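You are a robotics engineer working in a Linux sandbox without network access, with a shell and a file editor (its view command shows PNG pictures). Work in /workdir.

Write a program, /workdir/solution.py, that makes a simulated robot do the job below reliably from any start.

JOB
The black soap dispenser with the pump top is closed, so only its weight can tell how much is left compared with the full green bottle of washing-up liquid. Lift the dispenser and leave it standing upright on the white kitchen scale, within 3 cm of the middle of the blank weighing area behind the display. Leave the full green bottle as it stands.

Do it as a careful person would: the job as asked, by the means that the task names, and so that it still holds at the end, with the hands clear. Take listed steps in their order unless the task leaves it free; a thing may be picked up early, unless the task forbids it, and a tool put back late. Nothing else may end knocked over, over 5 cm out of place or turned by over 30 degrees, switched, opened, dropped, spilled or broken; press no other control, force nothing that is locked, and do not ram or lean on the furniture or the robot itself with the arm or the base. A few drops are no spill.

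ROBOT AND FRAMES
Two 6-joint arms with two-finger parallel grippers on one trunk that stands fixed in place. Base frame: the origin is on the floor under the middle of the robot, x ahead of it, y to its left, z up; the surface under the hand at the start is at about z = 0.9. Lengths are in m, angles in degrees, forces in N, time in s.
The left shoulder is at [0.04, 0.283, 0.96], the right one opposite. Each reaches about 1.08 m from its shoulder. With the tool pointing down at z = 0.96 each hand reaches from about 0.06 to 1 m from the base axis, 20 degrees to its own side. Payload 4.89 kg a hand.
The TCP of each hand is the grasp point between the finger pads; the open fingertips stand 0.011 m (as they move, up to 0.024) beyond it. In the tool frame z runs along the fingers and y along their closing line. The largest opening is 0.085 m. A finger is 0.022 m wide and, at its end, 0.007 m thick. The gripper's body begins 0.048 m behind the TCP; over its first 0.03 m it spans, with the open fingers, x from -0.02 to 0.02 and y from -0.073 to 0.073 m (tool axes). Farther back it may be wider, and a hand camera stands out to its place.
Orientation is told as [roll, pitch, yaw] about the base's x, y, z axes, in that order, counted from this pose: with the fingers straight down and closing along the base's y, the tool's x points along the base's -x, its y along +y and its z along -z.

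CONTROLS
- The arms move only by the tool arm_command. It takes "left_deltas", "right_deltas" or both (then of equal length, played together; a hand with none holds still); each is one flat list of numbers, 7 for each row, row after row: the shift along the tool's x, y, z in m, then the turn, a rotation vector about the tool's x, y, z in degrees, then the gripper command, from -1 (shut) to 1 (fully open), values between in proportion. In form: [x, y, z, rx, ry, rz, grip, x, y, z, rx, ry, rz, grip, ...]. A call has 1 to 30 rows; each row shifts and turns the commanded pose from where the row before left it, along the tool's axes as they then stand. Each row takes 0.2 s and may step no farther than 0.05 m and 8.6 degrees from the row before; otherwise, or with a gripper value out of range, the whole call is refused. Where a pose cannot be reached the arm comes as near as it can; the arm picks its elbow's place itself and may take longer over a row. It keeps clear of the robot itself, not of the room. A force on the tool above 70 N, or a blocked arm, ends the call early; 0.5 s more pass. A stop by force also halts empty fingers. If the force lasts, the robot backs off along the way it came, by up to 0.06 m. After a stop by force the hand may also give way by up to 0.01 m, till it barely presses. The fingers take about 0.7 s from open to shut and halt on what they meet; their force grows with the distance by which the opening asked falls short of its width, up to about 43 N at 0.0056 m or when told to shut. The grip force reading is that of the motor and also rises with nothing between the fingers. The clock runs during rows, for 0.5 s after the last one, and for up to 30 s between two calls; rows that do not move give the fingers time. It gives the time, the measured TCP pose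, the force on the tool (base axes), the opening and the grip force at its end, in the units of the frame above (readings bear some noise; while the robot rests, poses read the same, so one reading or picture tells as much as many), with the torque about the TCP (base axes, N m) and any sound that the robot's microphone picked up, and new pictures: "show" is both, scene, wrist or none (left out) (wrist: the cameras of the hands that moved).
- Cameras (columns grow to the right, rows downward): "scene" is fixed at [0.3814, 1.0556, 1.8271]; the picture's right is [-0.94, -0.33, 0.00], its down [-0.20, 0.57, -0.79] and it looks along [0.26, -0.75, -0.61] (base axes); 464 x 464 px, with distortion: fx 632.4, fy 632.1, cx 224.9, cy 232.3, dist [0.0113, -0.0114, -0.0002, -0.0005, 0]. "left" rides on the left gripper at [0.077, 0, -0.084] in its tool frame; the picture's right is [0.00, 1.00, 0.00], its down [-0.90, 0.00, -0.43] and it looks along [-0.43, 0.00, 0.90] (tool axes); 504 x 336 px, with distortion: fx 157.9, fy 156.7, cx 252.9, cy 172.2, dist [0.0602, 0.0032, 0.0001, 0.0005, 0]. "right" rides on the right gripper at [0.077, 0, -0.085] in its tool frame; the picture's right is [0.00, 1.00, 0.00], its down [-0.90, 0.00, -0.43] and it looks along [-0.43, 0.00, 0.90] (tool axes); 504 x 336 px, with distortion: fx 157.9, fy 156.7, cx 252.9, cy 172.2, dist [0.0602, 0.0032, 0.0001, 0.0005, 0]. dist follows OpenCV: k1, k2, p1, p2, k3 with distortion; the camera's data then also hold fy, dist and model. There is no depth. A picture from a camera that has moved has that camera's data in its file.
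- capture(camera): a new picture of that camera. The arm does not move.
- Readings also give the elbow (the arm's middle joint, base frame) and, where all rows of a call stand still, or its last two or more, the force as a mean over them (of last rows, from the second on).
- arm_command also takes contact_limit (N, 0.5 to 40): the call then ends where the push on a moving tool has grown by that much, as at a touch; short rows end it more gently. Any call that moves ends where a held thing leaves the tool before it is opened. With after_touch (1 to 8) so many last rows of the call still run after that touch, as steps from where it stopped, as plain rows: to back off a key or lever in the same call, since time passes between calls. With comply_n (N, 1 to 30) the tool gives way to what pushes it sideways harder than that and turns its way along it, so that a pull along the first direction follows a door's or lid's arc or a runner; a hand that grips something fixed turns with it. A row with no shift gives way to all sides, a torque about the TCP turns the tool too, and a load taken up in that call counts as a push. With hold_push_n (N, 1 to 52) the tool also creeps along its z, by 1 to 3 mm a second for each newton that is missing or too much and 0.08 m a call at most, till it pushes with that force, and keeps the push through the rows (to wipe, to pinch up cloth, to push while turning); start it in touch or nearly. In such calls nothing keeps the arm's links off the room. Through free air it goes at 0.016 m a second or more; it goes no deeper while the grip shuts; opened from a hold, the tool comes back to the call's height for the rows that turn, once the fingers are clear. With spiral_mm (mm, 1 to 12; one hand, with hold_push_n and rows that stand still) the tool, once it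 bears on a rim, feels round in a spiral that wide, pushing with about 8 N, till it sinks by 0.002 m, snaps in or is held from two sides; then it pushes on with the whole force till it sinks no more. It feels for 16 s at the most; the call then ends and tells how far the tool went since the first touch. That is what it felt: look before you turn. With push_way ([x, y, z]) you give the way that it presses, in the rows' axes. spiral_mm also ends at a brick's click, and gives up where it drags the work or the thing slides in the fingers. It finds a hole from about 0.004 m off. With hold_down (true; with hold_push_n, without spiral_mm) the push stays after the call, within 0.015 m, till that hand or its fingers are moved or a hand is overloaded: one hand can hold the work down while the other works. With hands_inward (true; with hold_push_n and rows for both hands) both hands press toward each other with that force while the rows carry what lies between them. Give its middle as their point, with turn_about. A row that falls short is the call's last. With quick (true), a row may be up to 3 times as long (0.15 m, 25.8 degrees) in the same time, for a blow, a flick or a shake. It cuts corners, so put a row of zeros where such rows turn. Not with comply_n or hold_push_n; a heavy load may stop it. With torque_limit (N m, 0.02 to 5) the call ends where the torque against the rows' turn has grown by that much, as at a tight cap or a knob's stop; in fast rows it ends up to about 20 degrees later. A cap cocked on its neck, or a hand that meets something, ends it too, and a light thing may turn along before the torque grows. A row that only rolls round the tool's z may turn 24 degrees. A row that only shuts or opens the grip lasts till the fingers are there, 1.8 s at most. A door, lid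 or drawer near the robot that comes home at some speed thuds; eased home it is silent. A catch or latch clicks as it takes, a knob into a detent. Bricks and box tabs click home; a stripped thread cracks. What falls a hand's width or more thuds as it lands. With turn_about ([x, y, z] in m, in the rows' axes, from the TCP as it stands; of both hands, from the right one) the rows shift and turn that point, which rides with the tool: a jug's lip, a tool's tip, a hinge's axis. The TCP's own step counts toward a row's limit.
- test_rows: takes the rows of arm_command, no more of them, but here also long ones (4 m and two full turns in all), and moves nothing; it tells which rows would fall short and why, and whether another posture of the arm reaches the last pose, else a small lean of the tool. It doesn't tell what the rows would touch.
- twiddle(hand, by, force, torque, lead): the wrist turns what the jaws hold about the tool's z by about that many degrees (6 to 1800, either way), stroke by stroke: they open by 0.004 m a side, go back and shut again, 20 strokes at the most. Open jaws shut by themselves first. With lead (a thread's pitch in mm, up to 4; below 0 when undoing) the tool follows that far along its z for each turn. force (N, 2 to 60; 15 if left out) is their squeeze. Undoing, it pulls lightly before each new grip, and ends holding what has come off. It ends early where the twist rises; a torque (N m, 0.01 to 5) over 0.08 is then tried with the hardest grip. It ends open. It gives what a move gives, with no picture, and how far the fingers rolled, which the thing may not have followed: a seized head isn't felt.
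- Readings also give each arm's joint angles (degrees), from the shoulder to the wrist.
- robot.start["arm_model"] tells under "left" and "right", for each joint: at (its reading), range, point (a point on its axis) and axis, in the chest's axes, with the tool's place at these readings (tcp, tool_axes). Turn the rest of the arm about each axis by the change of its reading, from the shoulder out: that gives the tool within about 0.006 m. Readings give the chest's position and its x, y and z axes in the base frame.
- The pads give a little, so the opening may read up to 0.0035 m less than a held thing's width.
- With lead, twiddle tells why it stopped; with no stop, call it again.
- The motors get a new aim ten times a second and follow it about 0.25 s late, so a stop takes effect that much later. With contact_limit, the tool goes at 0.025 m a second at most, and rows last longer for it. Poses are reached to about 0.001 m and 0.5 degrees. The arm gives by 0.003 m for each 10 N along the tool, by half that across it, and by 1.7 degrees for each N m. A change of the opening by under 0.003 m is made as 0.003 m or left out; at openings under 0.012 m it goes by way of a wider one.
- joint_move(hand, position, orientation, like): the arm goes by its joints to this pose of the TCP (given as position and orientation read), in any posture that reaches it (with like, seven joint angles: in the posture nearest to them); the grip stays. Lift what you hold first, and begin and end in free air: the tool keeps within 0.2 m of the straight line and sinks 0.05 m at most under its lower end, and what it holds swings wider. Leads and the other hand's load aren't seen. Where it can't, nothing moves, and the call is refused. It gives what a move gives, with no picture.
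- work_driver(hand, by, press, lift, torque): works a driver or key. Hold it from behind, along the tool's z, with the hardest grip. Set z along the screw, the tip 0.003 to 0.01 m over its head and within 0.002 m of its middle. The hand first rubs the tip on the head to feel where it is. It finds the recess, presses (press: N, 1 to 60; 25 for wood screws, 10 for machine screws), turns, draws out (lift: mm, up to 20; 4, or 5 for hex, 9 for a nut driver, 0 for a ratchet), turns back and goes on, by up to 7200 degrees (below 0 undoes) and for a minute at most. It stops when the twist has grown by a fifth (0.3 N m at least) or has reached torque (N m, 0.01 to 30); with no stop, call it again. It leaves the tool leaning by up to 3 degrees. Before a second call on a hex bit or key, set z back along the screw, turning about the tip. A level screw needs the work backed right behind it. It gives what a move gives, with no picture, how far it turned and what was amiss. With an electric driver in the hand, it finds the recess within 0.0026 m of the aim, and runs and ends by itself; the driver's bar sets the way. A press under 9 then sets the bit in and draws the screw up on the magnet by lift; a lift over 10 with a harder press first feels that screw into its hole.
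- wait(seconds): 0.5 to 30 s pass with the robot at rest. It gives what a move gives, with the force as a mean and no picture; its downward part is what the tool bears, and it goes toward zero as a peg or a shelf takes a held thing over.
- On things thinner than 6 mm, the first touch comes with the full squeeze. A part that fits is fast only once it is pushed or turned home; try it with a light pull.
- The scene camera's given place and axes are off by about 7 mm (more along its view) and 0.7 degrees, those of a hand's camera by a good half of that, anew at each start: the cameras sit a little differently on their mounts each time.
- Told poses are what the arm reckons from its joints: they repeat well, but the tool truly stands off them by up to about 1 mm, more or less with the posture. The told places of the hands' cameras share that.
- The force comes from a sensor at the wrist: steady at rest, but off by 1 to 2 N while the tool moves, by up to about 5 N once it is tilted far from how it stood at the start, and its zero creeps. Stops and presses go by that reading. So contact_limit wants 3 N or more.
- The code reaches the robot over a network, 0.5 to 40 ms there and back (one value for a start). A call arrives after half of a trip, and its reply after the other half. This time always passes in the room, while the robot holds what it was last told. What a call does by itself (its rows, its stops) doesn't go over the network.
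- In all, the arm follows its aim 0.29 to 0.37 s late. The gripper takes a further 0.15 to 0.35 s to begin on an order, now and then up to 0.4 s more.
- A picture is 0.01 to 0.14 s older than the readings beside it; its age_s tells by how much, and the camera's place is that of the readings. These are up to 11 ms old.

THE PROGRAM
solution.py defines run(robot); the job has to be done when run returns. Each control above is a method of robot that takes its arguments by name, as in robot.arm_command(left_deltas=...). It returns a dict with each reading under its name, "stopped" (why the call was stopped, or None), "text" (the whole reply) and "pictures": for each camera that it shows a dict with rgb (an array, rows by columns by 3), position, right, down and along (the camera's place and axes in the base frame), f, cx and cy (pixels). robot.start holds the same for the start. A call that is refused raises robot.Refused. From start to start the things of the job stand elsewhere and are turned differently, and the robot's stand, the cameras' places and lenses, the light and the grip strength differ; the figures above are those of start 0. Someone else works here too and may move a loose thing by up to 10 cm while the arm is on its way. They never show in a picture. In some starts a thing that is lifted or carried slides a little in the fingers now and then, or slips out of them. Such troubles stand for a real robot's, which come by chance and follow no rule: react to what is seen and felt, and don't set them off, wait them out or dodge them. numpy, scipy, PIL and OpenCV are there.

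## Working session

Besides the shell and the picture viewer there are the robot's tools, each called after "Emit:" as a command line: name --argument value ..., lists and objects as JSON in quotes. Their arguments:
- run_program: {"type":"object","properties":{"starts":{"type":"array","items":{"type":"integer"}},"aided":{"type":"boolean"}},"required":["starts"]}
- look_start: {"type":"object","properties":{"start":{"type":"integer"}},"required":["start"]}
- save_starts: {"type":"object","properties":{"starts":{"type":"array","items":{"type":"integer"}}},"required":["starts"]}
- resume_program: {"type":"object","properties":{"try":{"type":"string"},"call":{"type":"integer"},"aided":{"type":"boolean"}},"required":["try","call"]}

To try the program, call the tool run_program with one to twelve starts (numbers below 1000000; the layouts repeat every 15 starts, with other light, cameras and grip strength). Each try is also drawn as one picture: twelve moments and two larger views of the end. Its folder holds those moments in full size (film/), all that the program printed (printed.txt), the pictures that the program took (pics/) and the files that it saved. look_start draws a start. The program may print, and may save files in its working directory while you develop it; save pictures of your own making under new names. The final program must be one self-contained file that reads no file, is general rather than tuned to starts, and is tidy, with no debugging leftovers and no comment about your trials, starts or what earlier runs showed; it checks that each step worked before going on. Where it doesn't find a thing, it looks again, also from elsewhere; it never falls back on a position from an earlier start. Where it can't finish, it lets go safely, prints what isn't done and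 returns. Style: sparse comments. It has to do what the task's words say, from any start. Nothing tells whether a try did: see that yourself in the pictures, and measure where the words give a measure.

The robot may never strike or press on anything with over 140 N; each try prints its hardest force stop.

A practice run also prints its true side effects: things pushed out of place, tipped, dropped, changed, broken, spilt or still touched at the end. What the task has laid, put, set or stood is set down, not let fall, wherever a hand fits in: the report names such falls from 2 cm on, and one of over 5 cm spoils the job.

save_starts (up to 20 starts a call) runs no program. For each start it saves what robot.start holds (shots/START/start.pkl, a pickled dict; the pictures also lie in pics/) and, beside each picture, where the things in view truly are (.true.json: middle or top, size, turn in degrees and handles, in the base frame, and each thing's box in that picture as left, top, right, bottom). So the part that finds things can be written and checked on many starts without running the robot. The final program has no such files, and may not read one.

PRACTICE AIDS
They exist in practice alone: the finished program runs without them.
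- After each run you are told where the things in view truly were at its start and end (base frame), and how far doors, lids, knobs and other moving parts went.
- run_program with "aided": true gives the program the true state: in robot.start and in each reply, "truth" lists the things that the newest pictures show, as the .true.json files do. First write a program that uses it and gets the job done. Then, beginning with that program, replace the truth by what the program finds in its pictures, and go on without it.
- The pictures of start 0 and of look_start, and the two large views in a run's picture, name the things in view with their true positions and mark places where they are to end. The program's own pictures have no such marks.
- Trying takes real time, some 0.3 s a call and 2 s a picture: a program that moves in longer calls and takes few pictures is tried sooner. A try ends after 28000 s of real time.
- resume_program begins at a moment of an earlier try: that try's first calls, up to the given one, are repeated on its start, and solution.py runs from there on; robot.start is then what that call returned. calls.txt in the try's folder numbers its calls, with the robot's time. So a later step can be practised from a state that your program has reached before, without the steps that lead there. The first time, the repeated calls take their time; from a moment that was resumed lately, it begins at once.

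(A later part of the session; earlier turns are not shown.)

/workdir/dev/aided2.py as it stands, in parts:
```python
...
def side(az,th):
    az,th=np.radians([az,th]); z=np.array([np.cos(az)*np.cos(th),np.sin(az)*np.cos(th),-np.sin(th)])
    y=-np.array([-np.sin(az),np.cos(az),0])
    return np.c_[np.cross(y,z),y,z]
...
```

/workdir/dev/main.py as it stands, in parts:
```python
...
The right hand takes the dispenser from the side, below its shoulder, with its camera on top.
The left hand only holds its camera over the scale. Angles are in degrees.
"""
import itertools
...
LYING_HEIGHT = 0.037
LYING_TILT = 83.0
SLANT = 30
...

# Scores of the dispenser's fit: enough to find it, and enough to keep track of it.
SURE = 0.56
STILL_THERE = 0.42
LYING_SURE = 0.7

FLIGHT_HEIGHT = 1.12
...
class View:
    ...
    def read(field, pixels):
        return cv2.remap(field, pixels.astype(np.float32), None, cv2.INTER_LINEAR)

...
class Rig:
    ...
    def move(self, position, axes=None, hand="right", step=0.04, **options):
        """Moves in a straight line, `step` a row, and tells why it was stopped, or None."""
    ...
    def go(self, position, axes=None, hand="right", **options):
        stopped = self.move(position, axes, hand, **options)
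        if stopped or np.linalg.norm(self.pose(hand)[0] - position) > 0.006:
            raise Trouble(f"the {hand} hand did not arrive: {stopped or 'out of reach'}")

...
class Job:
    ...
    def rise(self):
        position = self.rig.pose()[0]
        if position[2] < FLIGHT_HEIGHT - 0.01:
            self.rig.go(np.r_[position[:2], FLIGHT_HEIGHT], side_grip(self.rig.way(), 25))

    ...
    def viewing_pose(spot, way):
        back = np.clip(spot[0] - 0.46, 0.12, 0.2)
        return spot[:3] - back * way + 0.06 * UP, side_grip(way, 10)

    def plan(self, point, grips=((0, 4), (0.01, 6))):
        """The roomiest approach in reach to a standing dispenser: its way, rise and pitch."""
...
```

```bash
cd /workdir/dev; python3 - <<'E'
s=open('main.py').read()
def rep(a,b,n=1):
    global s
    assert s.count(a)==n,(a,s.count(a))
    s=s.replace(a,b)
rep("LYING_TILT = 83.0","LYING_TILT = 82.0")
rep('''# Scores of the dispenser's fit: enough to find it, and enough to keep track of it.
SURE = 0.56
STILL_THERE = 0.42
LYING_SURE = 0.7
''','''# Scores of the dispenser's fit: to find it, to keep track of it, and to find it on its side.
SURE = 0.56
STILL_THERE = 0.42
LYING_SURE = 0.85
''')
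rep('''The left hand only holds its camera over the scale. Angles are in degrees.
''','''The left hand only holds its camera over the scale. A dispenser that has fallen over is first
taken from above and stood up on the worktop. Angles are in degrees.
''')
open('main.py','w').write(s)
E
python3 -m pyflakes main.py 2>&1 | head; awk 'length>110{print FILENAME": "FNR": "length}' main.py; wc -l main.py; awk '/^class Job/{f=1} f' main.py | sed -n 1,235p
```

```text
python3.13: No module named pyflakes
977 main.py
class Job:
    def __init__(self, robot):
        self.rig = Rig(robot)
        self.counter = Counter()
        self.scale_from_left = None
        self.spot = None
        self.hold = None

    def survey(self):
        rig, counter = self.rig, self.counter
        for position, yaw in LEFT_POSTS:
            rig.go(np.array(position), turned(UP, yaw) @ leaning(25), "left")
            self.scale_from_left = find_scale(rig.view("left"))
            if self.scale_from_left is not None:
                break
        else:
            raise Trouble("the scale was not found")

        self.turn_level()
        self.calibrate()
        views = [rig.view(camera) for camera in CAMERAS]
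        counter.wall = find_wall(views[0])
        counter.bottle = find_bottle(views)

        x, y, _ = rough = self.scale_from_left
        rig.go(np.array([x - 0.1, min(y - 0.08, 0.05), FLIGHT_HEIGHT + 0.02]), side_grip(flat(30), 50))
        counter.scale = rough + scale_change(rig.view("right"), rough, 0)

    def turn_level(self):
        self.rig.swing((STATION + 0.05 * UP, FINGERS_DOWN), (STATION, side_grip(flat(0), 20)), LEVEL_POSTURE)

    def turn_steep(self):
        self.rise()
        self.rig.swing((STATION, side_grip(flat(0), 20)), (STATION + 0.05 * UP, FINGERS_DOWN), STEEP_POSTURE)

    def calibrate(self):
        """Finds how the right camera sits, turning the finger pads to the light if need be."""
        best = 0.45
        shift = np.zeros(3)
        for heading, pitch in ((0, 20), (0, 5), (25, 10), (-20, 10)):
            self.rig.go(STATION, side_grip(flat(heading), pitch))
            found, value = mount_error(self.rig.view("right"))
            if value > best:
                shift, best = found, value
            if best > 0.65:
                break
        self.rig.mounts["right"] = shift

    def watch_scale(self):
        change = scale_change(self.rig.view("left"), self.scale_from_left, 0.15)
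        self.scale_from_left = self.scale_from_left + change
        self.counter.scale = self.counter.scale + change

    def rise(self):
        position = self.rig.pose()[0]
        if position[2] < FLIGHT_HEIGHT - 0.01:
            self.rig.go(np.r_[position[:2], FLIGHT_HEIGHT], side_grip(self.rig.way(), 25))

    @staticmethod
    def viewing_pose(spot, way):
        back = np.clip(spot[0] - 0.46, 0.12, 0.2)
        return spot[:3] - back * way + 0.06 * UP, side_grip(way, 10)

    def plan(self, point, grips=((0, 4), (0.01, 6))):
        """The roomiest approach in reach to a standing dispenser: its way, rise and pitch."""
        easiest = bearing(point[:2] - RIGHT_BASE) - 25
        options = []
        for offset, (rise, pitch) in itertools.product(range(-40, 21, 10), grips):
            way = flat(easiest + offset)
            poses = [self.viewing_pose(point, way)]
            poses += [(point[:3] + rise * UP - back * way, side_grip(way, pitch))
                      for back in (0.08, 0.05, 0.025, 0)]
            crowding = self.counter.crowding([hand_balls(pose) for pose in poses])
            options.append((crowding + 0.004 * abs(offset) + 10 * rise, poses, (way, rise, pitch)))
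        return self.cheapest(options)

    def cheapest(self, options):
        """Of (cost, poses, choice) options, the cheapest choice whose poses are in reach."""
        for cost, poses, choice in sorted(options, key=lambda option: option[0]):
            if cost < 2 and self.rig.reaches(poses):
                return choice
        raise Trouble("there is no free way in reach")

    def look(self, near, within=0.22, needed=SURE):
        """The dispenser's spot as the right camera sees it near a place, or None."""
        view = self.rig.view("right")
        found = [sharpen(view, spot) for spot in self.counter.spots(view, near, within)]
        spot, value = max(found, key=lambda pair: pair[1], default=(None, 0))
        return spot if value >= needed else None

    def look_at_rest(self, near):
        """As `look`, once two looks agree."""
        last = self.look(near)
        for _ in range(8):
            self.rig.call("wait", seconds=0.5)
            spot = self.look(near)
            if spot is None and last is None:
                break
            if spot is not None and last is not None and apart(spot, last) < 0.005:
                return spot
            last = spot
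        return None

    def search(self):
        for place, heading in SEARCH_POSTS:
            self.rise()
            self.rig.go(np.r_[place, FLIGHT_HEIGHT], side_grip(flat(heading), 20))
            views = [self.rig.view(camera) for camera in CAMERAS]
            for rough in self.counter.standing_spots(views):
                self.rise()
                position, axes = self.viewing_pose(rough, self.plan(rough)[0])
                self.rig.go(np.r_[position[:2], FLIGHT_HEIGHT], side_grip(flat(bearing(axes[:, 2])), 25))
                self.rig.go(position, axes)
                spot = self.look_at_rest(rough)
                if spot is not None:
                    return spot
        return None

    def grasp(self):
        rig, counter = self.rig, self.counter
        counter.cruet = find_cruet(rig.view("right"), self.spot, counter.cruet)
        way, rise, pitch = self.plan(self.spot)
        axes = side_grip(way, pitch)
        rig.go(*self.viewing_pose(self.spot, way))
        for back, above, options in ((0.1, 0.02, {}), (0.05, 0, {}), (0.002, 0, {"contact_limit": 5})):
            rig.go(self.spot[:3] + (rise + above) * UP - back * way, axes, step=0.02, **options)
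            spot = self.look(self.spot, 0.03, STILL_THERE + 0.06)
            if spot is None or np.any(np.abs((spot - self.spot)[:3] @ axes) > [1, 0.006, 0.016]):
                raise Trouble("the dispenser is not where it was")
            self.spot = spot
        rig.grip(-1)
        self.hold = np.array([-rise, 0, 0.003, pitch, 0])
        self.check_hold()

    def check_hold(self):
        """Updates the hold, and objects if the dispenser has slid far or left the fingers."""
        view = self.rig.view("right")
        hold, value = find_hold(view, self.hold)
        if self.rig.opening() < 0.05:
            self.hold = None
            raise Trouble("the dispenser is not in the hand")
        if value < STILL_THERE:
            raise Trouble("the dispenser does not show in the hand as it should")
        self.hold, self.spot = hold, held_spots(view.tool, hold)
        if hold[0] < -0.016 or not -8 < hold[3] < 16:
            raise Trouble("the dispenser has slid in the fingers")

    def foot(self):
        return foot_and_axis(held_spots(self.rig.pose(), self.hold))[0]

    def pose_holding(self, foot, way):
        """The pose in which the held dispenser is upright with its foot there."""
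        axes = turned(way, -self.hold[4]) @ side_grip(way, max(4, self.hold[3]))
        return foot - foot_and_axis(held_spots((np.zeros(3), axes), self.hold))[0], axes

    def carry(self):
        """Takes the dispenser to over the pan, low and in short stretches, checking the hold."""
        rig, counter = self.rig, self.counter
        self.watch_scale()
        counter.bottle = find_bottle([rig.view("left"), rig.view("scene")])
        heading = bearing(self.plan(counter.pan() + GRIP_HEIGHT * UP, [(0, 4)])[0])
        for _ in range(30):
            foot, pan = self.foot(), counter.pan()
            left = apart(foot, pan)
            share = 1 / np.ceil(left / 0.045 + 1e-6)
            goal = foot + share * (pan - foot)
            goal[2] = (SCALE_TOP if counter.off_scale(goal) < 0.06 else COUNTER) + CLEARANCE
            if foot[2] < goal[2] - 0.008:
                goal[:2], share = foot[:2], 0
            elif left < 0.006:
                self.watch_scale()
                if apart(counter.pan(), pan) < 0.006:
                    return
                continue
            now = bearing(rig.way())
            rig.go(*self.pose_holding(goal, flat(now + share * (heading - now))), step=0.015)
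            self.check_hold()
        raise Trouble("the dispenser did not get to the scale")

    def set_down(self, place):
        rig = self.rig
        if apart(self.foot(), place) > 0.008:
            for over in (self.foot(), place):
                rig.move(*self.pose_holding(np.r_[over[:2], SCALE_TOP + 0.01], rig.way()), step=0.01)
        position, axes = self.pose_holding(place + 0.007 * UP, rig.way())
        rig.move(position, axes, step=0.01)
        if not rig.move(position - 0.015 * UP, step=0.0015, contact_limit=4):
            print("The dispenser was not felt to touch down.")
        self.spot, self.hold = np.r_[place + GRIP_HEIGHT * UP, 0, 0], None

    def let_go(self):
        """Sets down what is held, opens the hand and draws it back to where it can look."""
        rig = self.rig
        if self.hold is not None:
            self.set_down(self.counter.flat_place(self.foot()))
        if rig.grips["right"] < 1:
            rig.grip(1)
        position, way = rig.pose()[0], rig.way()
        if self.spot is not None and position[2] < FLIGHT_HEIGHT - 0.01:
            ahead = (self.spot[:3] - position) @ way
            if ahead < 0.075:
                rig.move(position - (0.08 - ahead) * way + 0.003 * UP, step=0.02)
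            rig.move(*self.viewing_pose(np.r_[(position + ahead * way)[:2], self.spot[2]], way))

    def view_from_above(self, x, y):
        """A view down on the worktop; the cruet, whose neck is like a pump, is masked."""
        out = np.array([min(x, 0.82), max(y, SINK_SIDE + 0.12)]) - RIGHT_BASE
        place = RIGHT_BASE + out * min(1, 0.85 / np.linalg.norm(out))
        self.rig.go(np.r_[place, FLIGHT_HEIGHT], leaning(15))
        view = self.rig.view("right")
        if self.counter.cruet is None:
            self.counter.cruet = find_cruet(view, OPEN_PLACE, None)
        if self.counter.cruet is not None:
            view.mask(CRUET.outline(view.eye, self.counter.cruet[None], UP)[0][0])
        return view

    def scan(self):
        """Looks from above for the dispenser lying on its side."""
        counter = self.counter
        views = [self.view_from_above(*post) for post in SCAN_POSTS]
        spots = [spot for view in views for spot in counter.spots(view, lying=True)]
        rough, _ = counter.lying_spot(views, spots)
        views += [self.view_from_above(rough[0] - 0.04, rough[1] + side) for side in (0.04, -0.04)]
        spot, value = counter.lying_spot(views, [rough, *counter.spots(views[-1], rough, 0.08, True)])
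        if value < LYING_SURE:
            raise Trouble("the dispenser was not found")
        return spot

    @staticmethod
    def lying_poses(spot, height, end, roll, pitch):
        """The poses on the way down to a grip at that height of the lying dispenser."""
        foot, axis = foot_and_axis(spot)
        down = unit(axis[2] * axis - UP)
        axes = side_grip(turned(axis, roll) @ down, end * pitch, end * axis)
        return [(foot + height * axis - back * axes[:, 2], axes) for back in (0.2, 0.09, 0.04, 0.02, 0.002)]
```

```bash
cd /workdir/dev; python3 - <<'E'
s=open('main.py').read()
def rep(a,b,n=1):
    global s
    assert s.count(a)==n,(a,s.count(a))
    s=s.replace(a,b)
rep('''                self.rise()
                position, axes = self.viewing_pose(rough, self.plan(rough)[0])
''','''                self.rise()
                try:
                    position, axes = self.viewing_pose(rough, self.plan(rough)[0])
                except Trouble:
                    continue
''')
rep("rig.go(np.array([x - 0.1, min(y - 0.08, 0.05)","rig.move(np.array([x - 0.1, min(y - 0.08, 0.05)")
open('main.py','w').write(s)
import re,ast
names={n.name for n in ast.walk(ast.parse(s)) if isinstance(n,(ast.FunctionDef,ast.ClassDef))}|set(re.findall(r'^([A-Z_]+) =',s,re.M))
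print('unused:',[n for n in names if len(re.findall(r'\b'+n+r'\b',s))<2])
E
cp main.py main_v3.py; cp main.py ../solution.py; cd ..; python3 -c "import solution"; tail -62 solution.py
```

```text
unused: []
            rig.move(np.r_[(position - 0.1 * axes[:, 2])[:2], FLIGHT_HEIGHT + 0.02], step=0.03)
        rig.grip(1)

    def stand_up(self):
        """Looks for the dispenser on its side and stands it on the worktop."""
        self.turn_steep()
        try:
            for _ in range(5):
                spot = self.scan()
                try:
                    if self.shift_lying(spot):
                        return
                except Trouble as trouble:
                    print(f"Looking again: {trouble}.")
            raise Lost("it lies on its side and could not be stood up")
        finally:
            self.turn_level()

    def is_done(self):
        self.watch_scale()
        return apart(self.spot, self.counter.pan()) < TOLERANCE

    def attempt(self):
        """Looks where the dispenser is; tells whether it stands on the pan, else takes it there."""
        if self.spot is not None:
            self.spot = self.look_at_rest(self.spot)
        if self.spot is None:
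            self.spot = self.search()
        if self.spot is None:
            self.stand_up()
        elif self.is_done():
            return True
        else:
            self.grasp()
            self.carry()
            self.set_down(self.counter.pan())
        return False

    def work(self):
        self.survey()
        for _ in range(ATTEMPTS):
            try:
                if self.attempt():
                    return
            except Trouble as trouble:
                print(f"Looking again: {trouble}.")
            self.let_go()
        raise Lost("no attempt left it there")


def run(robot):
    job = Job(robot)
    try:
        job.work()
        print("The dispenser stands on the middle of the scale's weighing area.")
    except (Trouble, Lost) as trouble:
        print(f"Not done: the dispenser is not known to stand on the scale; {trouble}.")
    try:
        job.let_go()
        job.rise()
    except Trouble as trouble:
        print(f"The right hand could not be drawn back: {trouble}.")
```

Emit:
run_program --starts '[405,406,407,408,409,410,411,412,413,414,415,416]'

```text
start 405: the program ran to its end; ended at 66 s after 81 calls; force stops 0; side effects: none; picture: runs/015_start405/film.png
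truly, at the start (base frame, m): soap dispenser middle [0.948, -0.128, 0.961], turned -154.0 degrees; kitchen scale pan top [0.638, 0.107, 0.918], turned -90.0 degrees; washing-up liquid middle [0.597, 0.414, 1.012], turned -67.0 degrees; kitchen scale tare button middle [0.534, 0.052, 0.919], slid to -0.0 (shut 0.0, open 0.002); kitchen scale middle [0.62, 0.107, 0.909], turned -90.0 degrees; soap pump middle [0.943, -0.118, 1.054], slid to -0.0 (shut 0.0, open 0.018)
truly, at the end (base frame, m): soap dispenser middle [0.639, 0.11, 0.979], turned -127.0 degrees; kitchen scale pan top [0.638, 0.107, 0.918], turned -90.0 degrees; washing-up liquid middle [0.597, 0.414, 1.012], turned -67.0 degrees; soap pump middle [0.63, 0.117, 1.072], slid to -0.0 (shut 0.0, open 0.018); kitchen scale tare button middle [0.534, 0.052, 0.919], slid to -0.0 (shut 0.0, open 0.002); kitchen scale middle [0.62, 0.107, 0.909], turned -90.0 degrees; serving spoon middle [0.724, 0.583, 1.066], turned -118.0 degrees
truly, parts that move: kitchen scale tare button slides from 0 (shut) to 2 (open) mm: -0 at the start, -0 to -0 on the way, -0 at the end; soap pump slides from 0 (shut) to 18 (open) mm: -0 at the start, -0 to -0 on the way, -0 at the end; water filter lever turns from 0 (shut) to 80 (open) degrees: 0 at the start, 0 to 0 on the way, 0 at the end; wide top drawer slides from 0 (shut) to 400 (open) mm: 0 at the start, 0 to 0 on the way, 0 at the end
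Looking again: the dispenser is not where it was.
The dispenser stands on the middle of the scale's weighing area.

start 406: the program ran to its end; ended at 57 s after 73 calls; force stops 0; side effects: none; picture: runs/015_start406/film.png
truly, at the start (base frame, m): soap dispenser middle [0.932, -0.128, 0.961], turned 113.0 degrees; kitchen scale pan top [0.638, 0.089, 0.918], turned -90.0 degrees; washing-up liquid middle [0.607, 0.463, 1.012], turned 119.0 degrees; kitchen scale middle [0.62, 0.089, 0.909], turned -90.0 degrees; kitchen scale tare button middle [0.534, 0.034, 0.919], slid to -0.0 (shut 0.0, open 0.002)
truly, at the end (base frame, m): soap dispenser middle [0.643, 0.091, 0.979], turned 135.0 degrees; kitchen scale pan top [0.638, 0.089, 0.918], turned -90.0 degrees; washing-up liquid middle [0.607, 0.463, 1.012], turned 119.0 degrees; soap pump middle [0.65, 0.099, 1.072], slid to -0.0 (shut 0.0, open 0.018); kitchen scale tare button middle [0.534, 0.034, 0.919], slid to -0.0 (shut 0.0, open 0.002); kitchen scale middle [0.62, 0.089, 0.909], turned -90.0 degrees
truly, parts that move: kitchen scale tare button slides from 0 (shut) to 2 (open) mm: -0 at the start, -0 to -0 on the way, -0 at the end; soap pump slides from 0 (shut) to 18 (open) mm: -0 at the start, -0 to -0 on the way, -0 at the end; water filter lever turns from 0 (shut) to 80 (open) degrees: 0 at the start, 0 to 0 on the way, 0 at the end; wide top drawer slides from 0 (shut) to 400 (open) mm: 0 at the start, 0 to 0 on the way, 0 at the end
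The dispenser stands on the middle of the scale's weighing area.

start 407: the program ran to its end; ended at 51 s after 67 calls; force stops 0; side effects: none; picture: runs/015_start407/film.png
truly, at the start (base frame, m): soap dispenser middle [0.683, -0.044, 0.961], turned -96.0 degrees; kitchen scale pan top [0.588, 0.217, 0.918], turned -90.0 degrees; washing-up liquid middle [0.559, 0.53, 1.012], turned 90.0 degrees; soap pump middle [0.672, -0.043, 1.054], slid to -0.0 (shut 0.0, open 0.018); kitchen scale tare button middle [0.484, 0.162, 0.919], slid to -0.0 (shut 0.0, open 0.002); kitchen scale middle [0.57, 0.217, 0.909], turned -90.0 degrees
truly, at the end (base frame, m): soap dispenser middle [0.594, 0.216, 0.979], turned -77.0 degrees; kitchen scale pan top [0.588, 0.217, 0.918], turned -90.0 degrees; washing-up liquid middle [0.559, 0.53, 1.012], turned 90.0 degrees; soap pump middle [0.583, 0.214, 1.072], slid to -0.0 (shut 0.0, open 0.018); kitchen scale tare button middle [0.484, 0.162, 0.919], slid to -0.0 (shut 0.0, open 0.002); kitchen scale middle [0.57, 0.217, 0.909], turned -90.0 degrees
truly, parts that move: soap pump slides from 0 (shut) to 18 (open) mm: -0 at the start, -0 to -0 on the way, -0 at the end; kitchen scale tare button slides from 0 (shut) to 2 (open) mm: -0 at the start, -0 to -0 on the way, -0 at the end; water filter lever turns from 0 (shut) to 80 (open) degrees: 0 at the start, 0 to 0 on the way, 0 at the end; wide top drawer slides from 0 (shut) to 400 (open) mm: 0 at the start, 0 to 0 on the way, 0 at the end
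The dispenser stands on the middle of the scale's weighing area.

start 408: the program ran to its end; ended at 56 s after 69 calls; force stops 0; side effects: none; picture: runs/015_start408/film.png
truly, at the start (base frame, m): soap dispenser middle [0.822, -0.108, 0.961], turned -68.0 degrees; kitchen scale pan top [0.608, 0.12, 0.918], turned -90.0 degrees; washing-up liquid middle [0.612, 0.387, 1.012], turned -82.0 degrees; kitchen scale tare button middle [0.504, 0.065, 0.919], slid to -0.0 (shut 0.0, open 0.002); kitchen scale middle [0.59, 0.12, 0.909], turned -90.0 degrees; soap pump middle [0.812, -0.112, 1.054], slid to -0.0 (shut 0.0, open 0.018)
truly, at the end (base frame, m): soap dispenser middle [0.609, 0.122, 0.979], turned -45.0 degrees; kitchen scale pan top [0.608, 0.12, 0.918], turned -90.0 degrees; washing-up liquid middle [0.612, 0.387, 1.012], turned -82.0 degrees; soap pump middle [0.601, 0.114, 1.072], slid to -0.0 (shut 0.0, open 0.018); kitchen scale tare button middle [0.504, 0.065, 0.919], slid to -0.0 (shut 0.0, open 0.002); kitchen scale middle [0.59, 0.12, 0.909], turned -90.0 degrees
truly, parts that move: kitchen scale tare button slides from 0 (shut) to 2 (open) mm: -0 at the start, -0 to -0 on the way, -0 at the end; soap pump slides from 0 (shut) to 18 (open) mm: -0 at the start, -0 to -0 on the way, -0 at the end; water filter lever turns from 0 (shut) to 80 (open) degrees: 0 at the start, 0 to 0 on the way, 0 at the end; wide top drawer slides from 0 (shut) to 400 (open) mm: 0 at the start, 0 to 0 on the way, 0 at the end
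The dispenser stands on the middle of the scale's weighing area.

start 409: the program ran to its end; ended at 57 s after 69 calls; force stops 0; side effects: none; picture: runs/015_start409/film.png
truly, at the start (base frame, m): soap dispenser middle [0.908, -0.075, 0.961], turned 125.0 degrees; kitchen scale pan top [0.688, 0.186, 0.918], turned -90.0 degrees; washing-up liquid middle [0.682, 0.361, 1.012], turned -14.0 degrees; kitchen scale tare button middle [0.584, 0.131, 0.919], slid to -0.0 (shut 0.0, open 0.002); kitchen scale middle [0.67, 0.186, 0.909], turned -90.0 degrees; soap pump middle [0.917, -0.069, 1.054], slid to -0.0 (shut 0.0, open 0.018)
truly, at the end (base frame, m): soap dispenser middle [0.693, 0.187, 0.979], turned 146.0 degrees; kitchen scale pan top [0.688, 0.186, 0.918], turned -90.0 degrees; washing-up liquid middle [0.682, 0.361, 1.012], turned -14.0 degrees; soap pump middle [0.699, 0.196, 1.072], slid to -0.0 (shut 0.0, open 0.018); kitchen scale tare button middle [0.584, 0.131, 0.919], slid to -0.0 (shut 0.0, open 0.002); kitchen scale middle [0.67, 0.186, 0.909], turned -90.0 degrees
truly, parts that move: kitchen scale tare button slides from 0 (shut) to 2 (open) mm: -0 at the start, -0 to -0 on the way, -0 at the end; soap pump slides from 0 (shut) to 18 (open) mm: -0 at the start, -0 to -0 on the way, -0 at the end; water filter lever turns from 0 (shut) to 80 (open) degrees: 0 at the start, 0 to 0 on the way, 0 at the end; wide top drawer slides from 0 (shut) to 400 (open) mm: 0 at the start, 0 to 0 on the way, 0 at the end
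The dispenser stands on the middle of the scale's weighing area.

start 410: the program ran to its end; ended at 59 s after 73 calls; force stops 0; side effects: none; picture: runs/015_start410/film.png
truly, at the start (base frame, m): soap dispenser middle [0.935, -0.09, 0.961], turned -87.0 degrees; kitchen scale pan top [0.638, 0.175, 0.918], turned -90.0 degrees; washing-up liquid middle [0.635, 0.513, 1.012], turned 35.0 degrees; kitchen scale middle [0.62, 0.175, 0.909], turned -90.0 degrees; kitchen scale tare button middle [0.534, 0.12, 0.919], slid to -0.0 (shut 0.0, open 0.002); serving spoon middle [0.724, 0.633, 1.066], turned -118.0 degrees; nylon turner middle [0.707, 0.663, 1.035], turned -179.0 degrees; whisk middle [0.778, 0.655, 1.084], turned -14.0 degrees; ladle middle [0.727, 0.69, 1.052], turned 118.0 degrees; utensil holder middle [0.74, 0.665, 0.99], turned -90.0 degrees; skimmer middle [0.763, 0.693, 1.047], turned 50.0 degrees
truly, at the end (base frame, m): soap dispenser middle [0.638, 0.176, 0.979], turned -60.0 degrees; kitchen scale pan top [0.638, 0.175, 0.918], turned -90.0 degrees; washing-up liquid middle [0.635, 0.513, 1.012], turned 35.0 degrees; soap pump middle [0.629, 0.17, 1.072], slid to -0.0 (shut 0.0, open 0.018); kitchen scale tare button middle [0.534, 0.12, 0.919], slid to -0.0 (shut 0.0, open 0.002); kitchen scale middle [0.62, 0.175, 0.909], turned -90.0 degrees
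truly, parts that move: kitchen scale tare button slides from 0 (shut) to 2 (open) mm: -0 at the start, -0 to -0 on the way, -0 at the end; soap pump slides from 0 (shut) to 18 (open) mm: -0 at the start, -0 to -0 on the way, -0 at the end; water filter lever turns from 0 (shut) to 80 (open) degrees: 0 at the start, 0 to 0 on the way, 0 at the end; wide top drawer slides from 0 (shut) to 400 (open) mm: 0 at the start, 0 to 0 on the way, 0 at the end
The dispenser stands on the middle of the scale's weighing area.

start 411: the program ran to its end; ended at 247 s after 215 calls; force stops 0; side effects: none; picture: runs/015_start411/film.png
truly, at the start (base frame, m): soap dispenser middle [0.899, -0.151, 0.961], turned -108.0 degrees; kitchen scale pan top [0.604, 0.07, 0.918], turned -90.0 degrees; washing-up liquid middle [0.61, 0.353, 1.012], turned -32.0 degrees; kitchen scale tare button middle [0.5, 0.015, 0.919], slid to -0.0 (shut 0.0, open 0.002); kitchen scale middle [0.586, 0.07, 0.909], turned -90.0 degrees; soap pump middle [0.888, -0.148, 1.054], slid to -0.0 (shut 0.0, open 0.018); water filter lever middle [0.901, -0.44, 1.183], turned to 0.0 degrees (shut 0.0, open 80.0)
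truly, at the end (base frame, m): soap dispenser middle [0.604, 0.067, 0.979], turned 170.0 degrees; kitchen scale pan top [0.604, 0.07, 0.918], turned -90.0 degrees; washing-up liquid middle [0.61, 0.353, 1.012], turned -32.0 degrees; soap pump middle [0.606, 0.078, 1.072], slid to -0.0 (shut 0.0, open 0.018); kitchen scale tare button middle [0.5, 0.015, 0.919], slid to -0.0 (shut 0.0, open 0.002); kitchen scale middle [0.586, 0.07, 0.909], turned -90.0 degrees; serving spoon middle [0.724, 0.583, 1.066], turned -118.0 degrees
truly, parts that move: kitchen scale tare button slides from 0 (shut) to 2 (open) mm: -0 at the start, -0 to -0 on the way, -0 at the end; soap pump slides from 0 (shut) to 18 (open) mm: -0 at the start, -0 to -0 on the way, -0 at the end; water filter lever turns from 0 (shut) to 80 (open) degrees: 0 at the start, 0 to 0 on the way, 0 at the end; wide top drawer slides from 0 (shut) to 400 (open) mm: 0 at the start, 0 to 0 on the way, 0 at the end
Looking again: the dispenser has slid in the fingers.
Looking again: the dispenser is not where it was.
Looking again: the dispenser is not where it was.
The dispenser stands on the middle of the scale's weighing area.

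start 412: the program ran to its end; ended at 73 s after 89 calls; force stops 0; side effects: none; picture: runs/015_start412/film.png
truly, at the start (base frame, m): soap dispenser middle [0.75, -0.03, 0.961], turned 16.0 degrees; kitchen scale pan top [0.688, 0.22, 0.918], turned -90.0 degrees; washing-up liquid middle [0.644, 0.386, 1.012], turned -91.0 degrees; kitchen scale tare button middle [0.584, 0.165, 0.919], slid to -0.0 (shut 0.0, open 0.002); kitchen scale middle [0.67, 0.22, 0.909], turned -90.0 degrees; soap pump middle [0.753, -0.041, 1.054], slid to -0.0 (shut 0.0, open 0.018)
truly, at the end (base frame, m): soap dispenser middle [0.689, 0.221, 0.979], turned 29.0 degrees; kitchen scale pan top [0.688, 0.22, 0.918], turned -90.0 degrees; washing-up liquid middle [0.644, 0.386, 1.012], turned -91.0 degrees; soap pump middle [0.695, 0.211, 1.072], slid to -0.0 (shut 0.0, open 0.018); kitchen scale tare button middle [0.584, 0.165, 0.919], slid to -0.0 (shut 0.0, open 0.002); kitchen scale middle [0.67, 0.22, 0.909], turned -90.0 degrees
truly, parts that move: kitchen scale tare button slides from 0 (shut) to 2 (open) mm: -0 at the start, -0 to -0 on the way, -0 at the end; soap pump slides from 0 (shut) to 18 (open) mm: -0 at the start, -0 to -0 on the way, -0 at the end; wide top drawer slides from 0 (shut) to 400 (open) mm: 0 at the start, 0 to 0 on the way, 0 at the end
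Looking again: the dispenser has slid in the fingers.
The dispenser stands on the middle of the scale's weighing area.

start 413: the program ran to its end; ended at 68 s after 89 calls; force stops 0; side effects: none; picture: runs/015_start413/film.png
truly, at the start (base frame, m): soap dispenser middle [0.864, -0.028, 0.961], turned -70.0 degrees; kitchen scale pan top [0.588, 0.238, 0.918], turned -90.0 degrees; washing-up liquid middle [0.54, 0.435, 1.012], turned -126.0 degrees; kitchen scale tare button middle [0.484, 0.183, 0.919], slid to -0.0 (shut 0.0, open 0.002); kitchen scale middle [0.57, 0.238, 0.909], turned -90.0 degrees; soap pump middle [0.854, -0.032, 1.054], slid to -0.0 (shut 0.0, open 0.018); water filter lever middle [0.851, -0.34, 1.183], turned to 0.0 degrees (shut 0.0, open 80.0)
truly, at the end (base frame, m): soap dispenser middle [0.592, 0.24, 0.979], turned -18.0 degrees; washing-up liquid middle [0.54, 0.435, 1.012], turned -126.0 degrees; soap pump middle [0.589, 0.23, 1.072], slid to -0.0 (shut 0.0, open 0.018); kitchen scale tare button middle [0.484, 0.183, 0.919], slid to -0.0 (shut 0.0, open 0.002); kitchen scale middle [0.57, 0.238, 0.909], turned -90.0 degrees
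truly, parts that move: kitchen scale tare button slides from 0 (shut) to 2 (open) mm: -0 at the start, -0 to -0 on the way, -0 at the end; soap pump slides from 0 (shut) to 18 (open) mm: -0 at the start, -0 to -0 on the way, -0 at the end; water filter lever turns from 0 (shut) to 80 (open) degrees: 0 at the start, 0 to 0 on the way, 0 at the end; wide top drawer slides from 0 (shut) to 400 (open) mm: 0 at the start, 0 to 0 on the way, 0 at the end
Looking again: the dispenser is not where it was.
The dispenser stands on the middle of the scale's weighing area.

start 414: the program ran to its end; ended at 58 s after 69 calls; force stops 0; side effects: none; picture: runs/015_start414/film.png
truly, at the start (base frame, m): soap dispenser middle [0.911, -0.133, 0.961], turned -136.0 degrees; kitchen scale pan top [0.653, 0.07, 0.918], turned -90.0 degrees; washing-up liquid middle [0.672, 0.295, 1.012], turned 117.0 degrees; kitchen scale middle [0.635, 0.07, 0.909], turned -90.0 degrees; kitchen scale tare button middle [0.549, 0.015, 0.919], slid to -0.0 (shut 0.0, open 0.002); soap pump middle [0.903, -0.125, 1.054], slid to -0.0 (shut 0.0, open 0.018)
truly, at the end (base frame, m): soap dispenser middle [0.655, 0.072, 0.979], turned -114.0 degrees; kitchen scale pan top [0.653, 0.07, 0.918], turned -90.0 degrees; washing-up liquid middle [0.672, 0.295, 1.012], turned 117.0 degrees; soap pump middle [0.645, 0.077, 1.072], slid to -0.0 (shut 0.0, open 0.018); kitchen scale tare button middle [0.549, 0.015, 0.919], slid to -0.0 (shut 0.0, open 0.002); kitchen scale middle [0.635, 0.07, 0.909], turned -90.0 degrees
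truly, parts that move: kitchen scale tare button slides from 0 (shut) to 2 (open) mm: -0 at the start, -0 to -0 on the way, -0 at the end; soap pump slides from 0 (shut) to 18 (open) mm: -0 at the start, -0 to -0 on the way, -0 at the end; water filter lever turns from 0 (shut) to 80 (open) degrees: 0 at the start, 0 to 0 on the way, 0 at the end; wide top drawer slides from 0 (shut) to 400 (open) mm: 0 at the start, 0 to 0 on the way, 0 at the end
The dispenser stands on the middle of the scale's weighing area.

start 415: the program ran to its end; ended at 59 s after 75 calls; force stops 0; side effects: none; picture: runs/015_start415/film.png
truly, at the start (base frame, m): soap dispenser middle [0.818, -0.071, 0.961], turned 101.0 degrees; kitchen scale pan top [0.654, 0.17, 0.918], turned -90.0 degrees; washing-up liquid middle [0.592, 0.532, 1.012], turned 147.0 degrees; soap pump middle [0.829, -0.069, 1.054], slid to -0.0 (shut 0.0, open 0.018); kitchen scale tare button middle [0.55, 0.115, 0.919], slid to -0.0 (shut 0.0, open 0.002); kitchen scale middle [0.636, 0.17, 0.909], turned -90.0 degrees; water filter lever middle [0.901, -0.34, 1.183], turned to 0.0 degrees (shut 0.0, open 80.0); oil cruet middle [0.931, -0.204, 0.977], turned -90.0 degrees
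truly, at the end (base frame, m): soap dispenser middle [0.661, 0.172, 0.979], turned 120.0 degrees; kitchen scale pan top [0.654, 0.17, 0.918], turned -90.0 degrees; washing-up liquid middle [0.592, 0.532, 1.012], turned 147.0 degrees; soap pump middle [0.67, 0.178, 1.072], slid to -0.0 (shut 0.0, open 0.018); kitchen scale tare button middle [0.55, 0.115, 0.919], slid to -0.0 (shut 0.0, open 0.002); kitchen scale middle [0.636, 0.17, 0.909], turned -90.0 degrees
truly, parts that move: soap pump slides from 0 (shut) to 18 (open) mm: -0 at the start, -0 to -0 on the way, -0 at the end; kitchen scale tare button slides from 0 (shut) to 2 (open) mm: -0 at the start, -0 to -0 on the way, -0 at the end; water filter lever turns from 0 (shut) to 80 (open) degrees: 0 at the start, 0 to 0 on the way, 0 at the end; wide top drawer slides from 0 (shut) to 400 (open) mm: 0 at the start, 0 to 0 on the way, 0 at the end
Looking again: the dispenser is not where it was.
The dispenser stands on the middle of the scale's weighing area.

start 416: the program ran to its end; ended at 58 s after 71 calls; force stops 0; side effects: none; picture: runs/015_start416/film.png
truly, at the start (base frame, m): soap dispenser middle [0.864, -0.084, 0.961], turned -70.0 degrees; kitchen scale pan top [0.588, 0.182, 0.918], turned -90.0 degrees; washing-up liquid middle [0.548, 0.376, 1.012], turned 168.0 degrees; kitchen scale middle [0.57, 0.182, 0.909], turned -90.0 degrees; kitchen scale tare button middle [0.484, 0.127, 0.919], slid to -0.0 (shut 0.0, open 0.002); water filter lever middle [0.851, -0.39, 1.183], turned to 0.0 degrees (shut 0.0, open 80.0); soap pump middle [0.854, -0.088, 1.054], slid to -0.0 (shut 0.0, open 0.018); serving spoon middle [0.674, 0.632, 1.066], turned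 -119.0 degrees; oil cruet middle [0.865, -0.192, 0.977], turned -90.0 degrees; nylon turner middle [0.657, 0.663, 1.035], turned -179.0 degrees
truly, at the end (base frame, m): soap dispenser middle [0.591, 0.184, 0.979], turned -45.0 degrees; kitchen scale pan top [0.588, 0.182, 0.918], turned -90.0 degrees; washing-up liquid middle [0.548, 0.376, 1.012], turned 168.0 degrees; soap pump middle [0.584, 0.176, 1.072], slid to -0.0 (shut 0.0, open 0.018); kitchen scale tare button middle [0.484, 0.127, 0.919], slid to -0.0 (shut 0.0, open 0.002); kitchen scale middle [0.57, 0.182, 0.909], turned -90.0 degrees; serving spoon middle [0.674, 0.632, 1.066], turned -119.0 degrees
truly, parts that move: kitchen scale tare button slides from 0 (shut) to 2 (open) mm: -0 at the start, -0 to -0 on the way, -0 at the end; water filter lever turns from 0 (shut) to 80 (open) degrees: 0 at the start, 0 to 0 on the way, 0 at the end; soap pump slides from 0 (shut) to 18 (open) mm: -0 at the start, -0 to -0 on the way, -0 at the end; wide top drawer slides from 0 (shut) to 400 (open) mm: 0 at the start, 0 to 0 on the way, 0 at the end
The dispenser stands on the middle of the scale's weighing area.
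```

View /workdir/runs/015_start411/film.png

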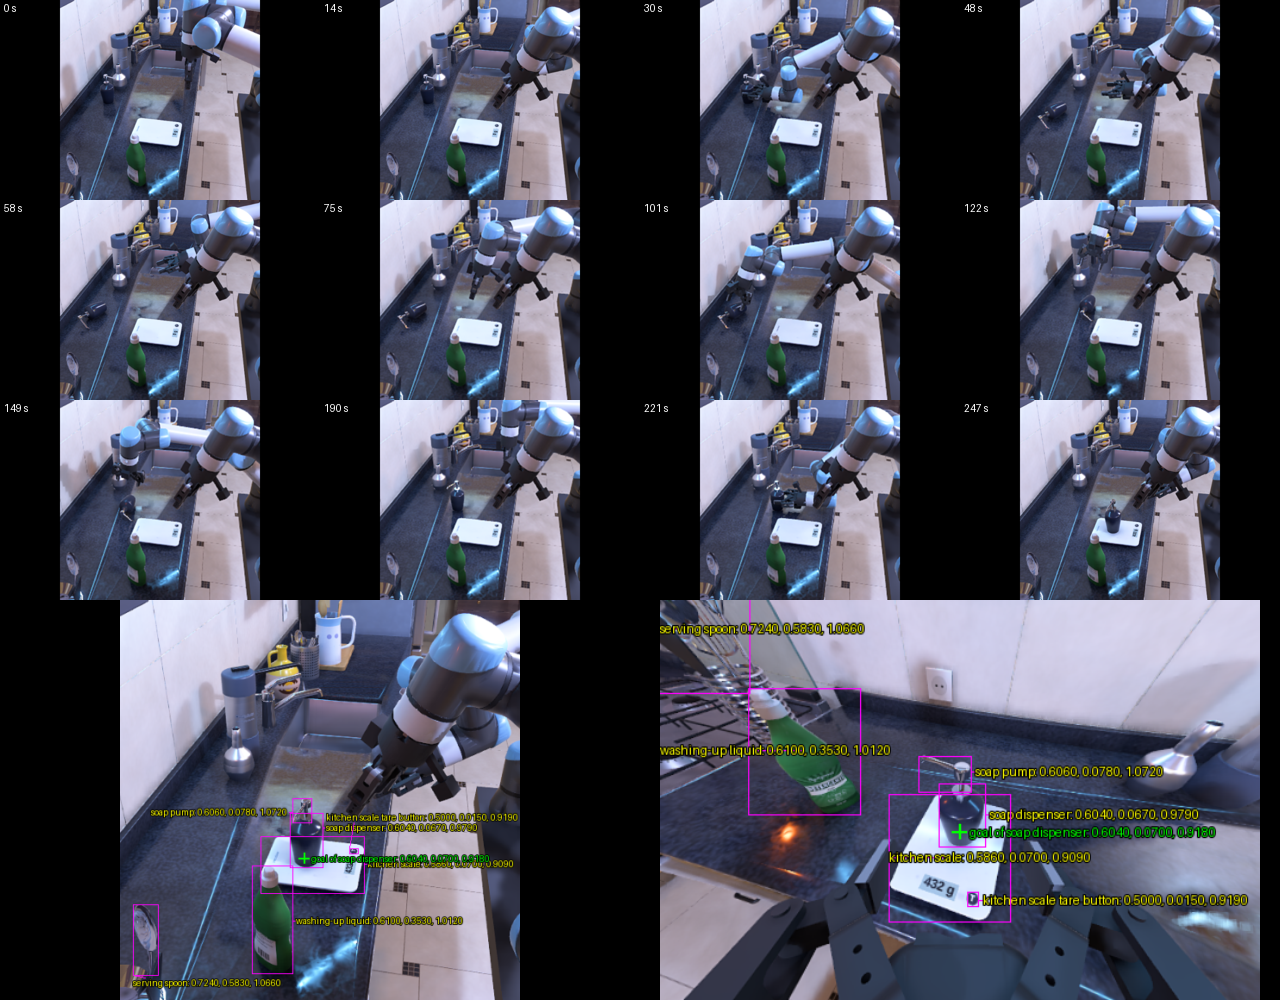

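```bash
cd /workdir; ls runs/015_start411/pics | grep png | tr '\n' ' ' | cut -c1-900; echo; sed -n 28,75p runs/015_start411/calls.txt | awk '{printf "%s:%s:%s ", $1,$2,substr($4,1,4)}'
```

```text
000_left.png 000_right.png 000_scene.png 002_left.png 007_right.png 008_right.png 009_left.png 010_scene.png 012_right.png 014_right.png 015_left.png 016_scene.png 020_right.png 023_right.png 024_left.png 025_right.png 029_right.png 032_right.png 034_right.png 036_right.png 037_left.png 039_left.png 040_scene.png 043_right.png 045_right.png 053_right.png 055_right.png 056_left.png 057_right.png 061_right.png 064_right.png 066_right.png 069_right.png 070_left.png 071_scene.png 073_right.png 074_left.png 075_scene.png 077_right.png 078_left.png 079_scene.png 081_right.png 082_left.png 083_scene.png 088_right.png 090_right.png 093_right.png 095_right.png 098_right.png 100_right.png 127_right.png 129_right.png 132_right.png 134_right.png 137_right.png 139_right.png 170_right.png 171_left.png 172_scene.png 176_right.png 178_right.png 179_left.png 180_right.png 184_right.png 186_right.png 189_

28:24.9:arm_ 29:24.9:capt 30:27.8:arm_ 31:27.8:capt 32:29.8:arm_ 33:29.8:capt 34:30.1:capt 35:30.2:capt 36:30.3:capt 37:30.4:test 38:31.5:arm_ 39:31.5:capt 40:34.0:arm_ 41:34.0:capt 42:35.4:arm_ 43:37.6:arm_ 44:38.9:arm_ 45:40.4:arm_ 46:41.9:arm_ 47:41.9:capt 48:43.2:wait 49:43.2:capt 50:43.5:capt 51:43.6:capt 52:44.0:test 53:44.9:arm_ 54:46.8:arm_ 55:46.8:capt 56:48.2:arm_ 57:48.2:capt 58:49.5:wait 59:49.5:capt 60:51.0:arm_ 61:52.7:arm_ 62:52.7:capt 63:52.8:capt 64:52.8:capt 65:55.5:arm_ 66:55.5:capt 67:55.5:capt 68:55.5:capt 69:58.0:arm_ 70:58.0:capt 71:58.1:capt 72:58.1:capt 73:61.2:arm_ 74:61.2:capt 75:61.2:capt 
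```

```bash
cd /workdir; python3 - <<'E'
import cv2,numpy as np,json
ims=[]
for n in ('034','036','043','045','053','055','057','061'):
    im=cv2.imread(f'runs/015_start411/pics/{n}_right.png'); im=(255*(im/255.)**0.75).astype(np.uint8)[:,60:444].copy()
    j=json.load(open(f'runs/015_start411/pics/{n}_right.json')); print(n,j['position'],j['along'])
    cv2.putText(im,n,(5,18),0,0.6,(0,255,255),2); ims.append(im)
cv2.imwrite('dev/v.png',np.vstack([np.hstack(ims[:4]),np.hstack(ims[4:])]))
E
```

```text
034 [0.8161, -0.1435, 1.0497] [0.8648, -0.1026, -0.4914]
036 [0.8161, -0.1429, 1.0496] [0.8651, -0.1033, -0.4908]
043 [0.816, -0.1408, 1.0682] [0.8648, -0.1123, -0.4894]
045 [0.7845, -0.1191, 1.071] [0.8676, -0.0837, -0.4902]
053 [0.6116, -0.1071, 1.1176] [0.8136, -0.0656, -0.5778]
055 [0.6119, -0.1071, 1.1175] [0.8134, -0.0664, -0.578]
057 [0.6119, -0.1071, 1.1175] [0.8134, -0.0664, -0.578]
061 [0.6968, -0.114, 1.0704] [0.8653, -0.0798, -0.4949]
```

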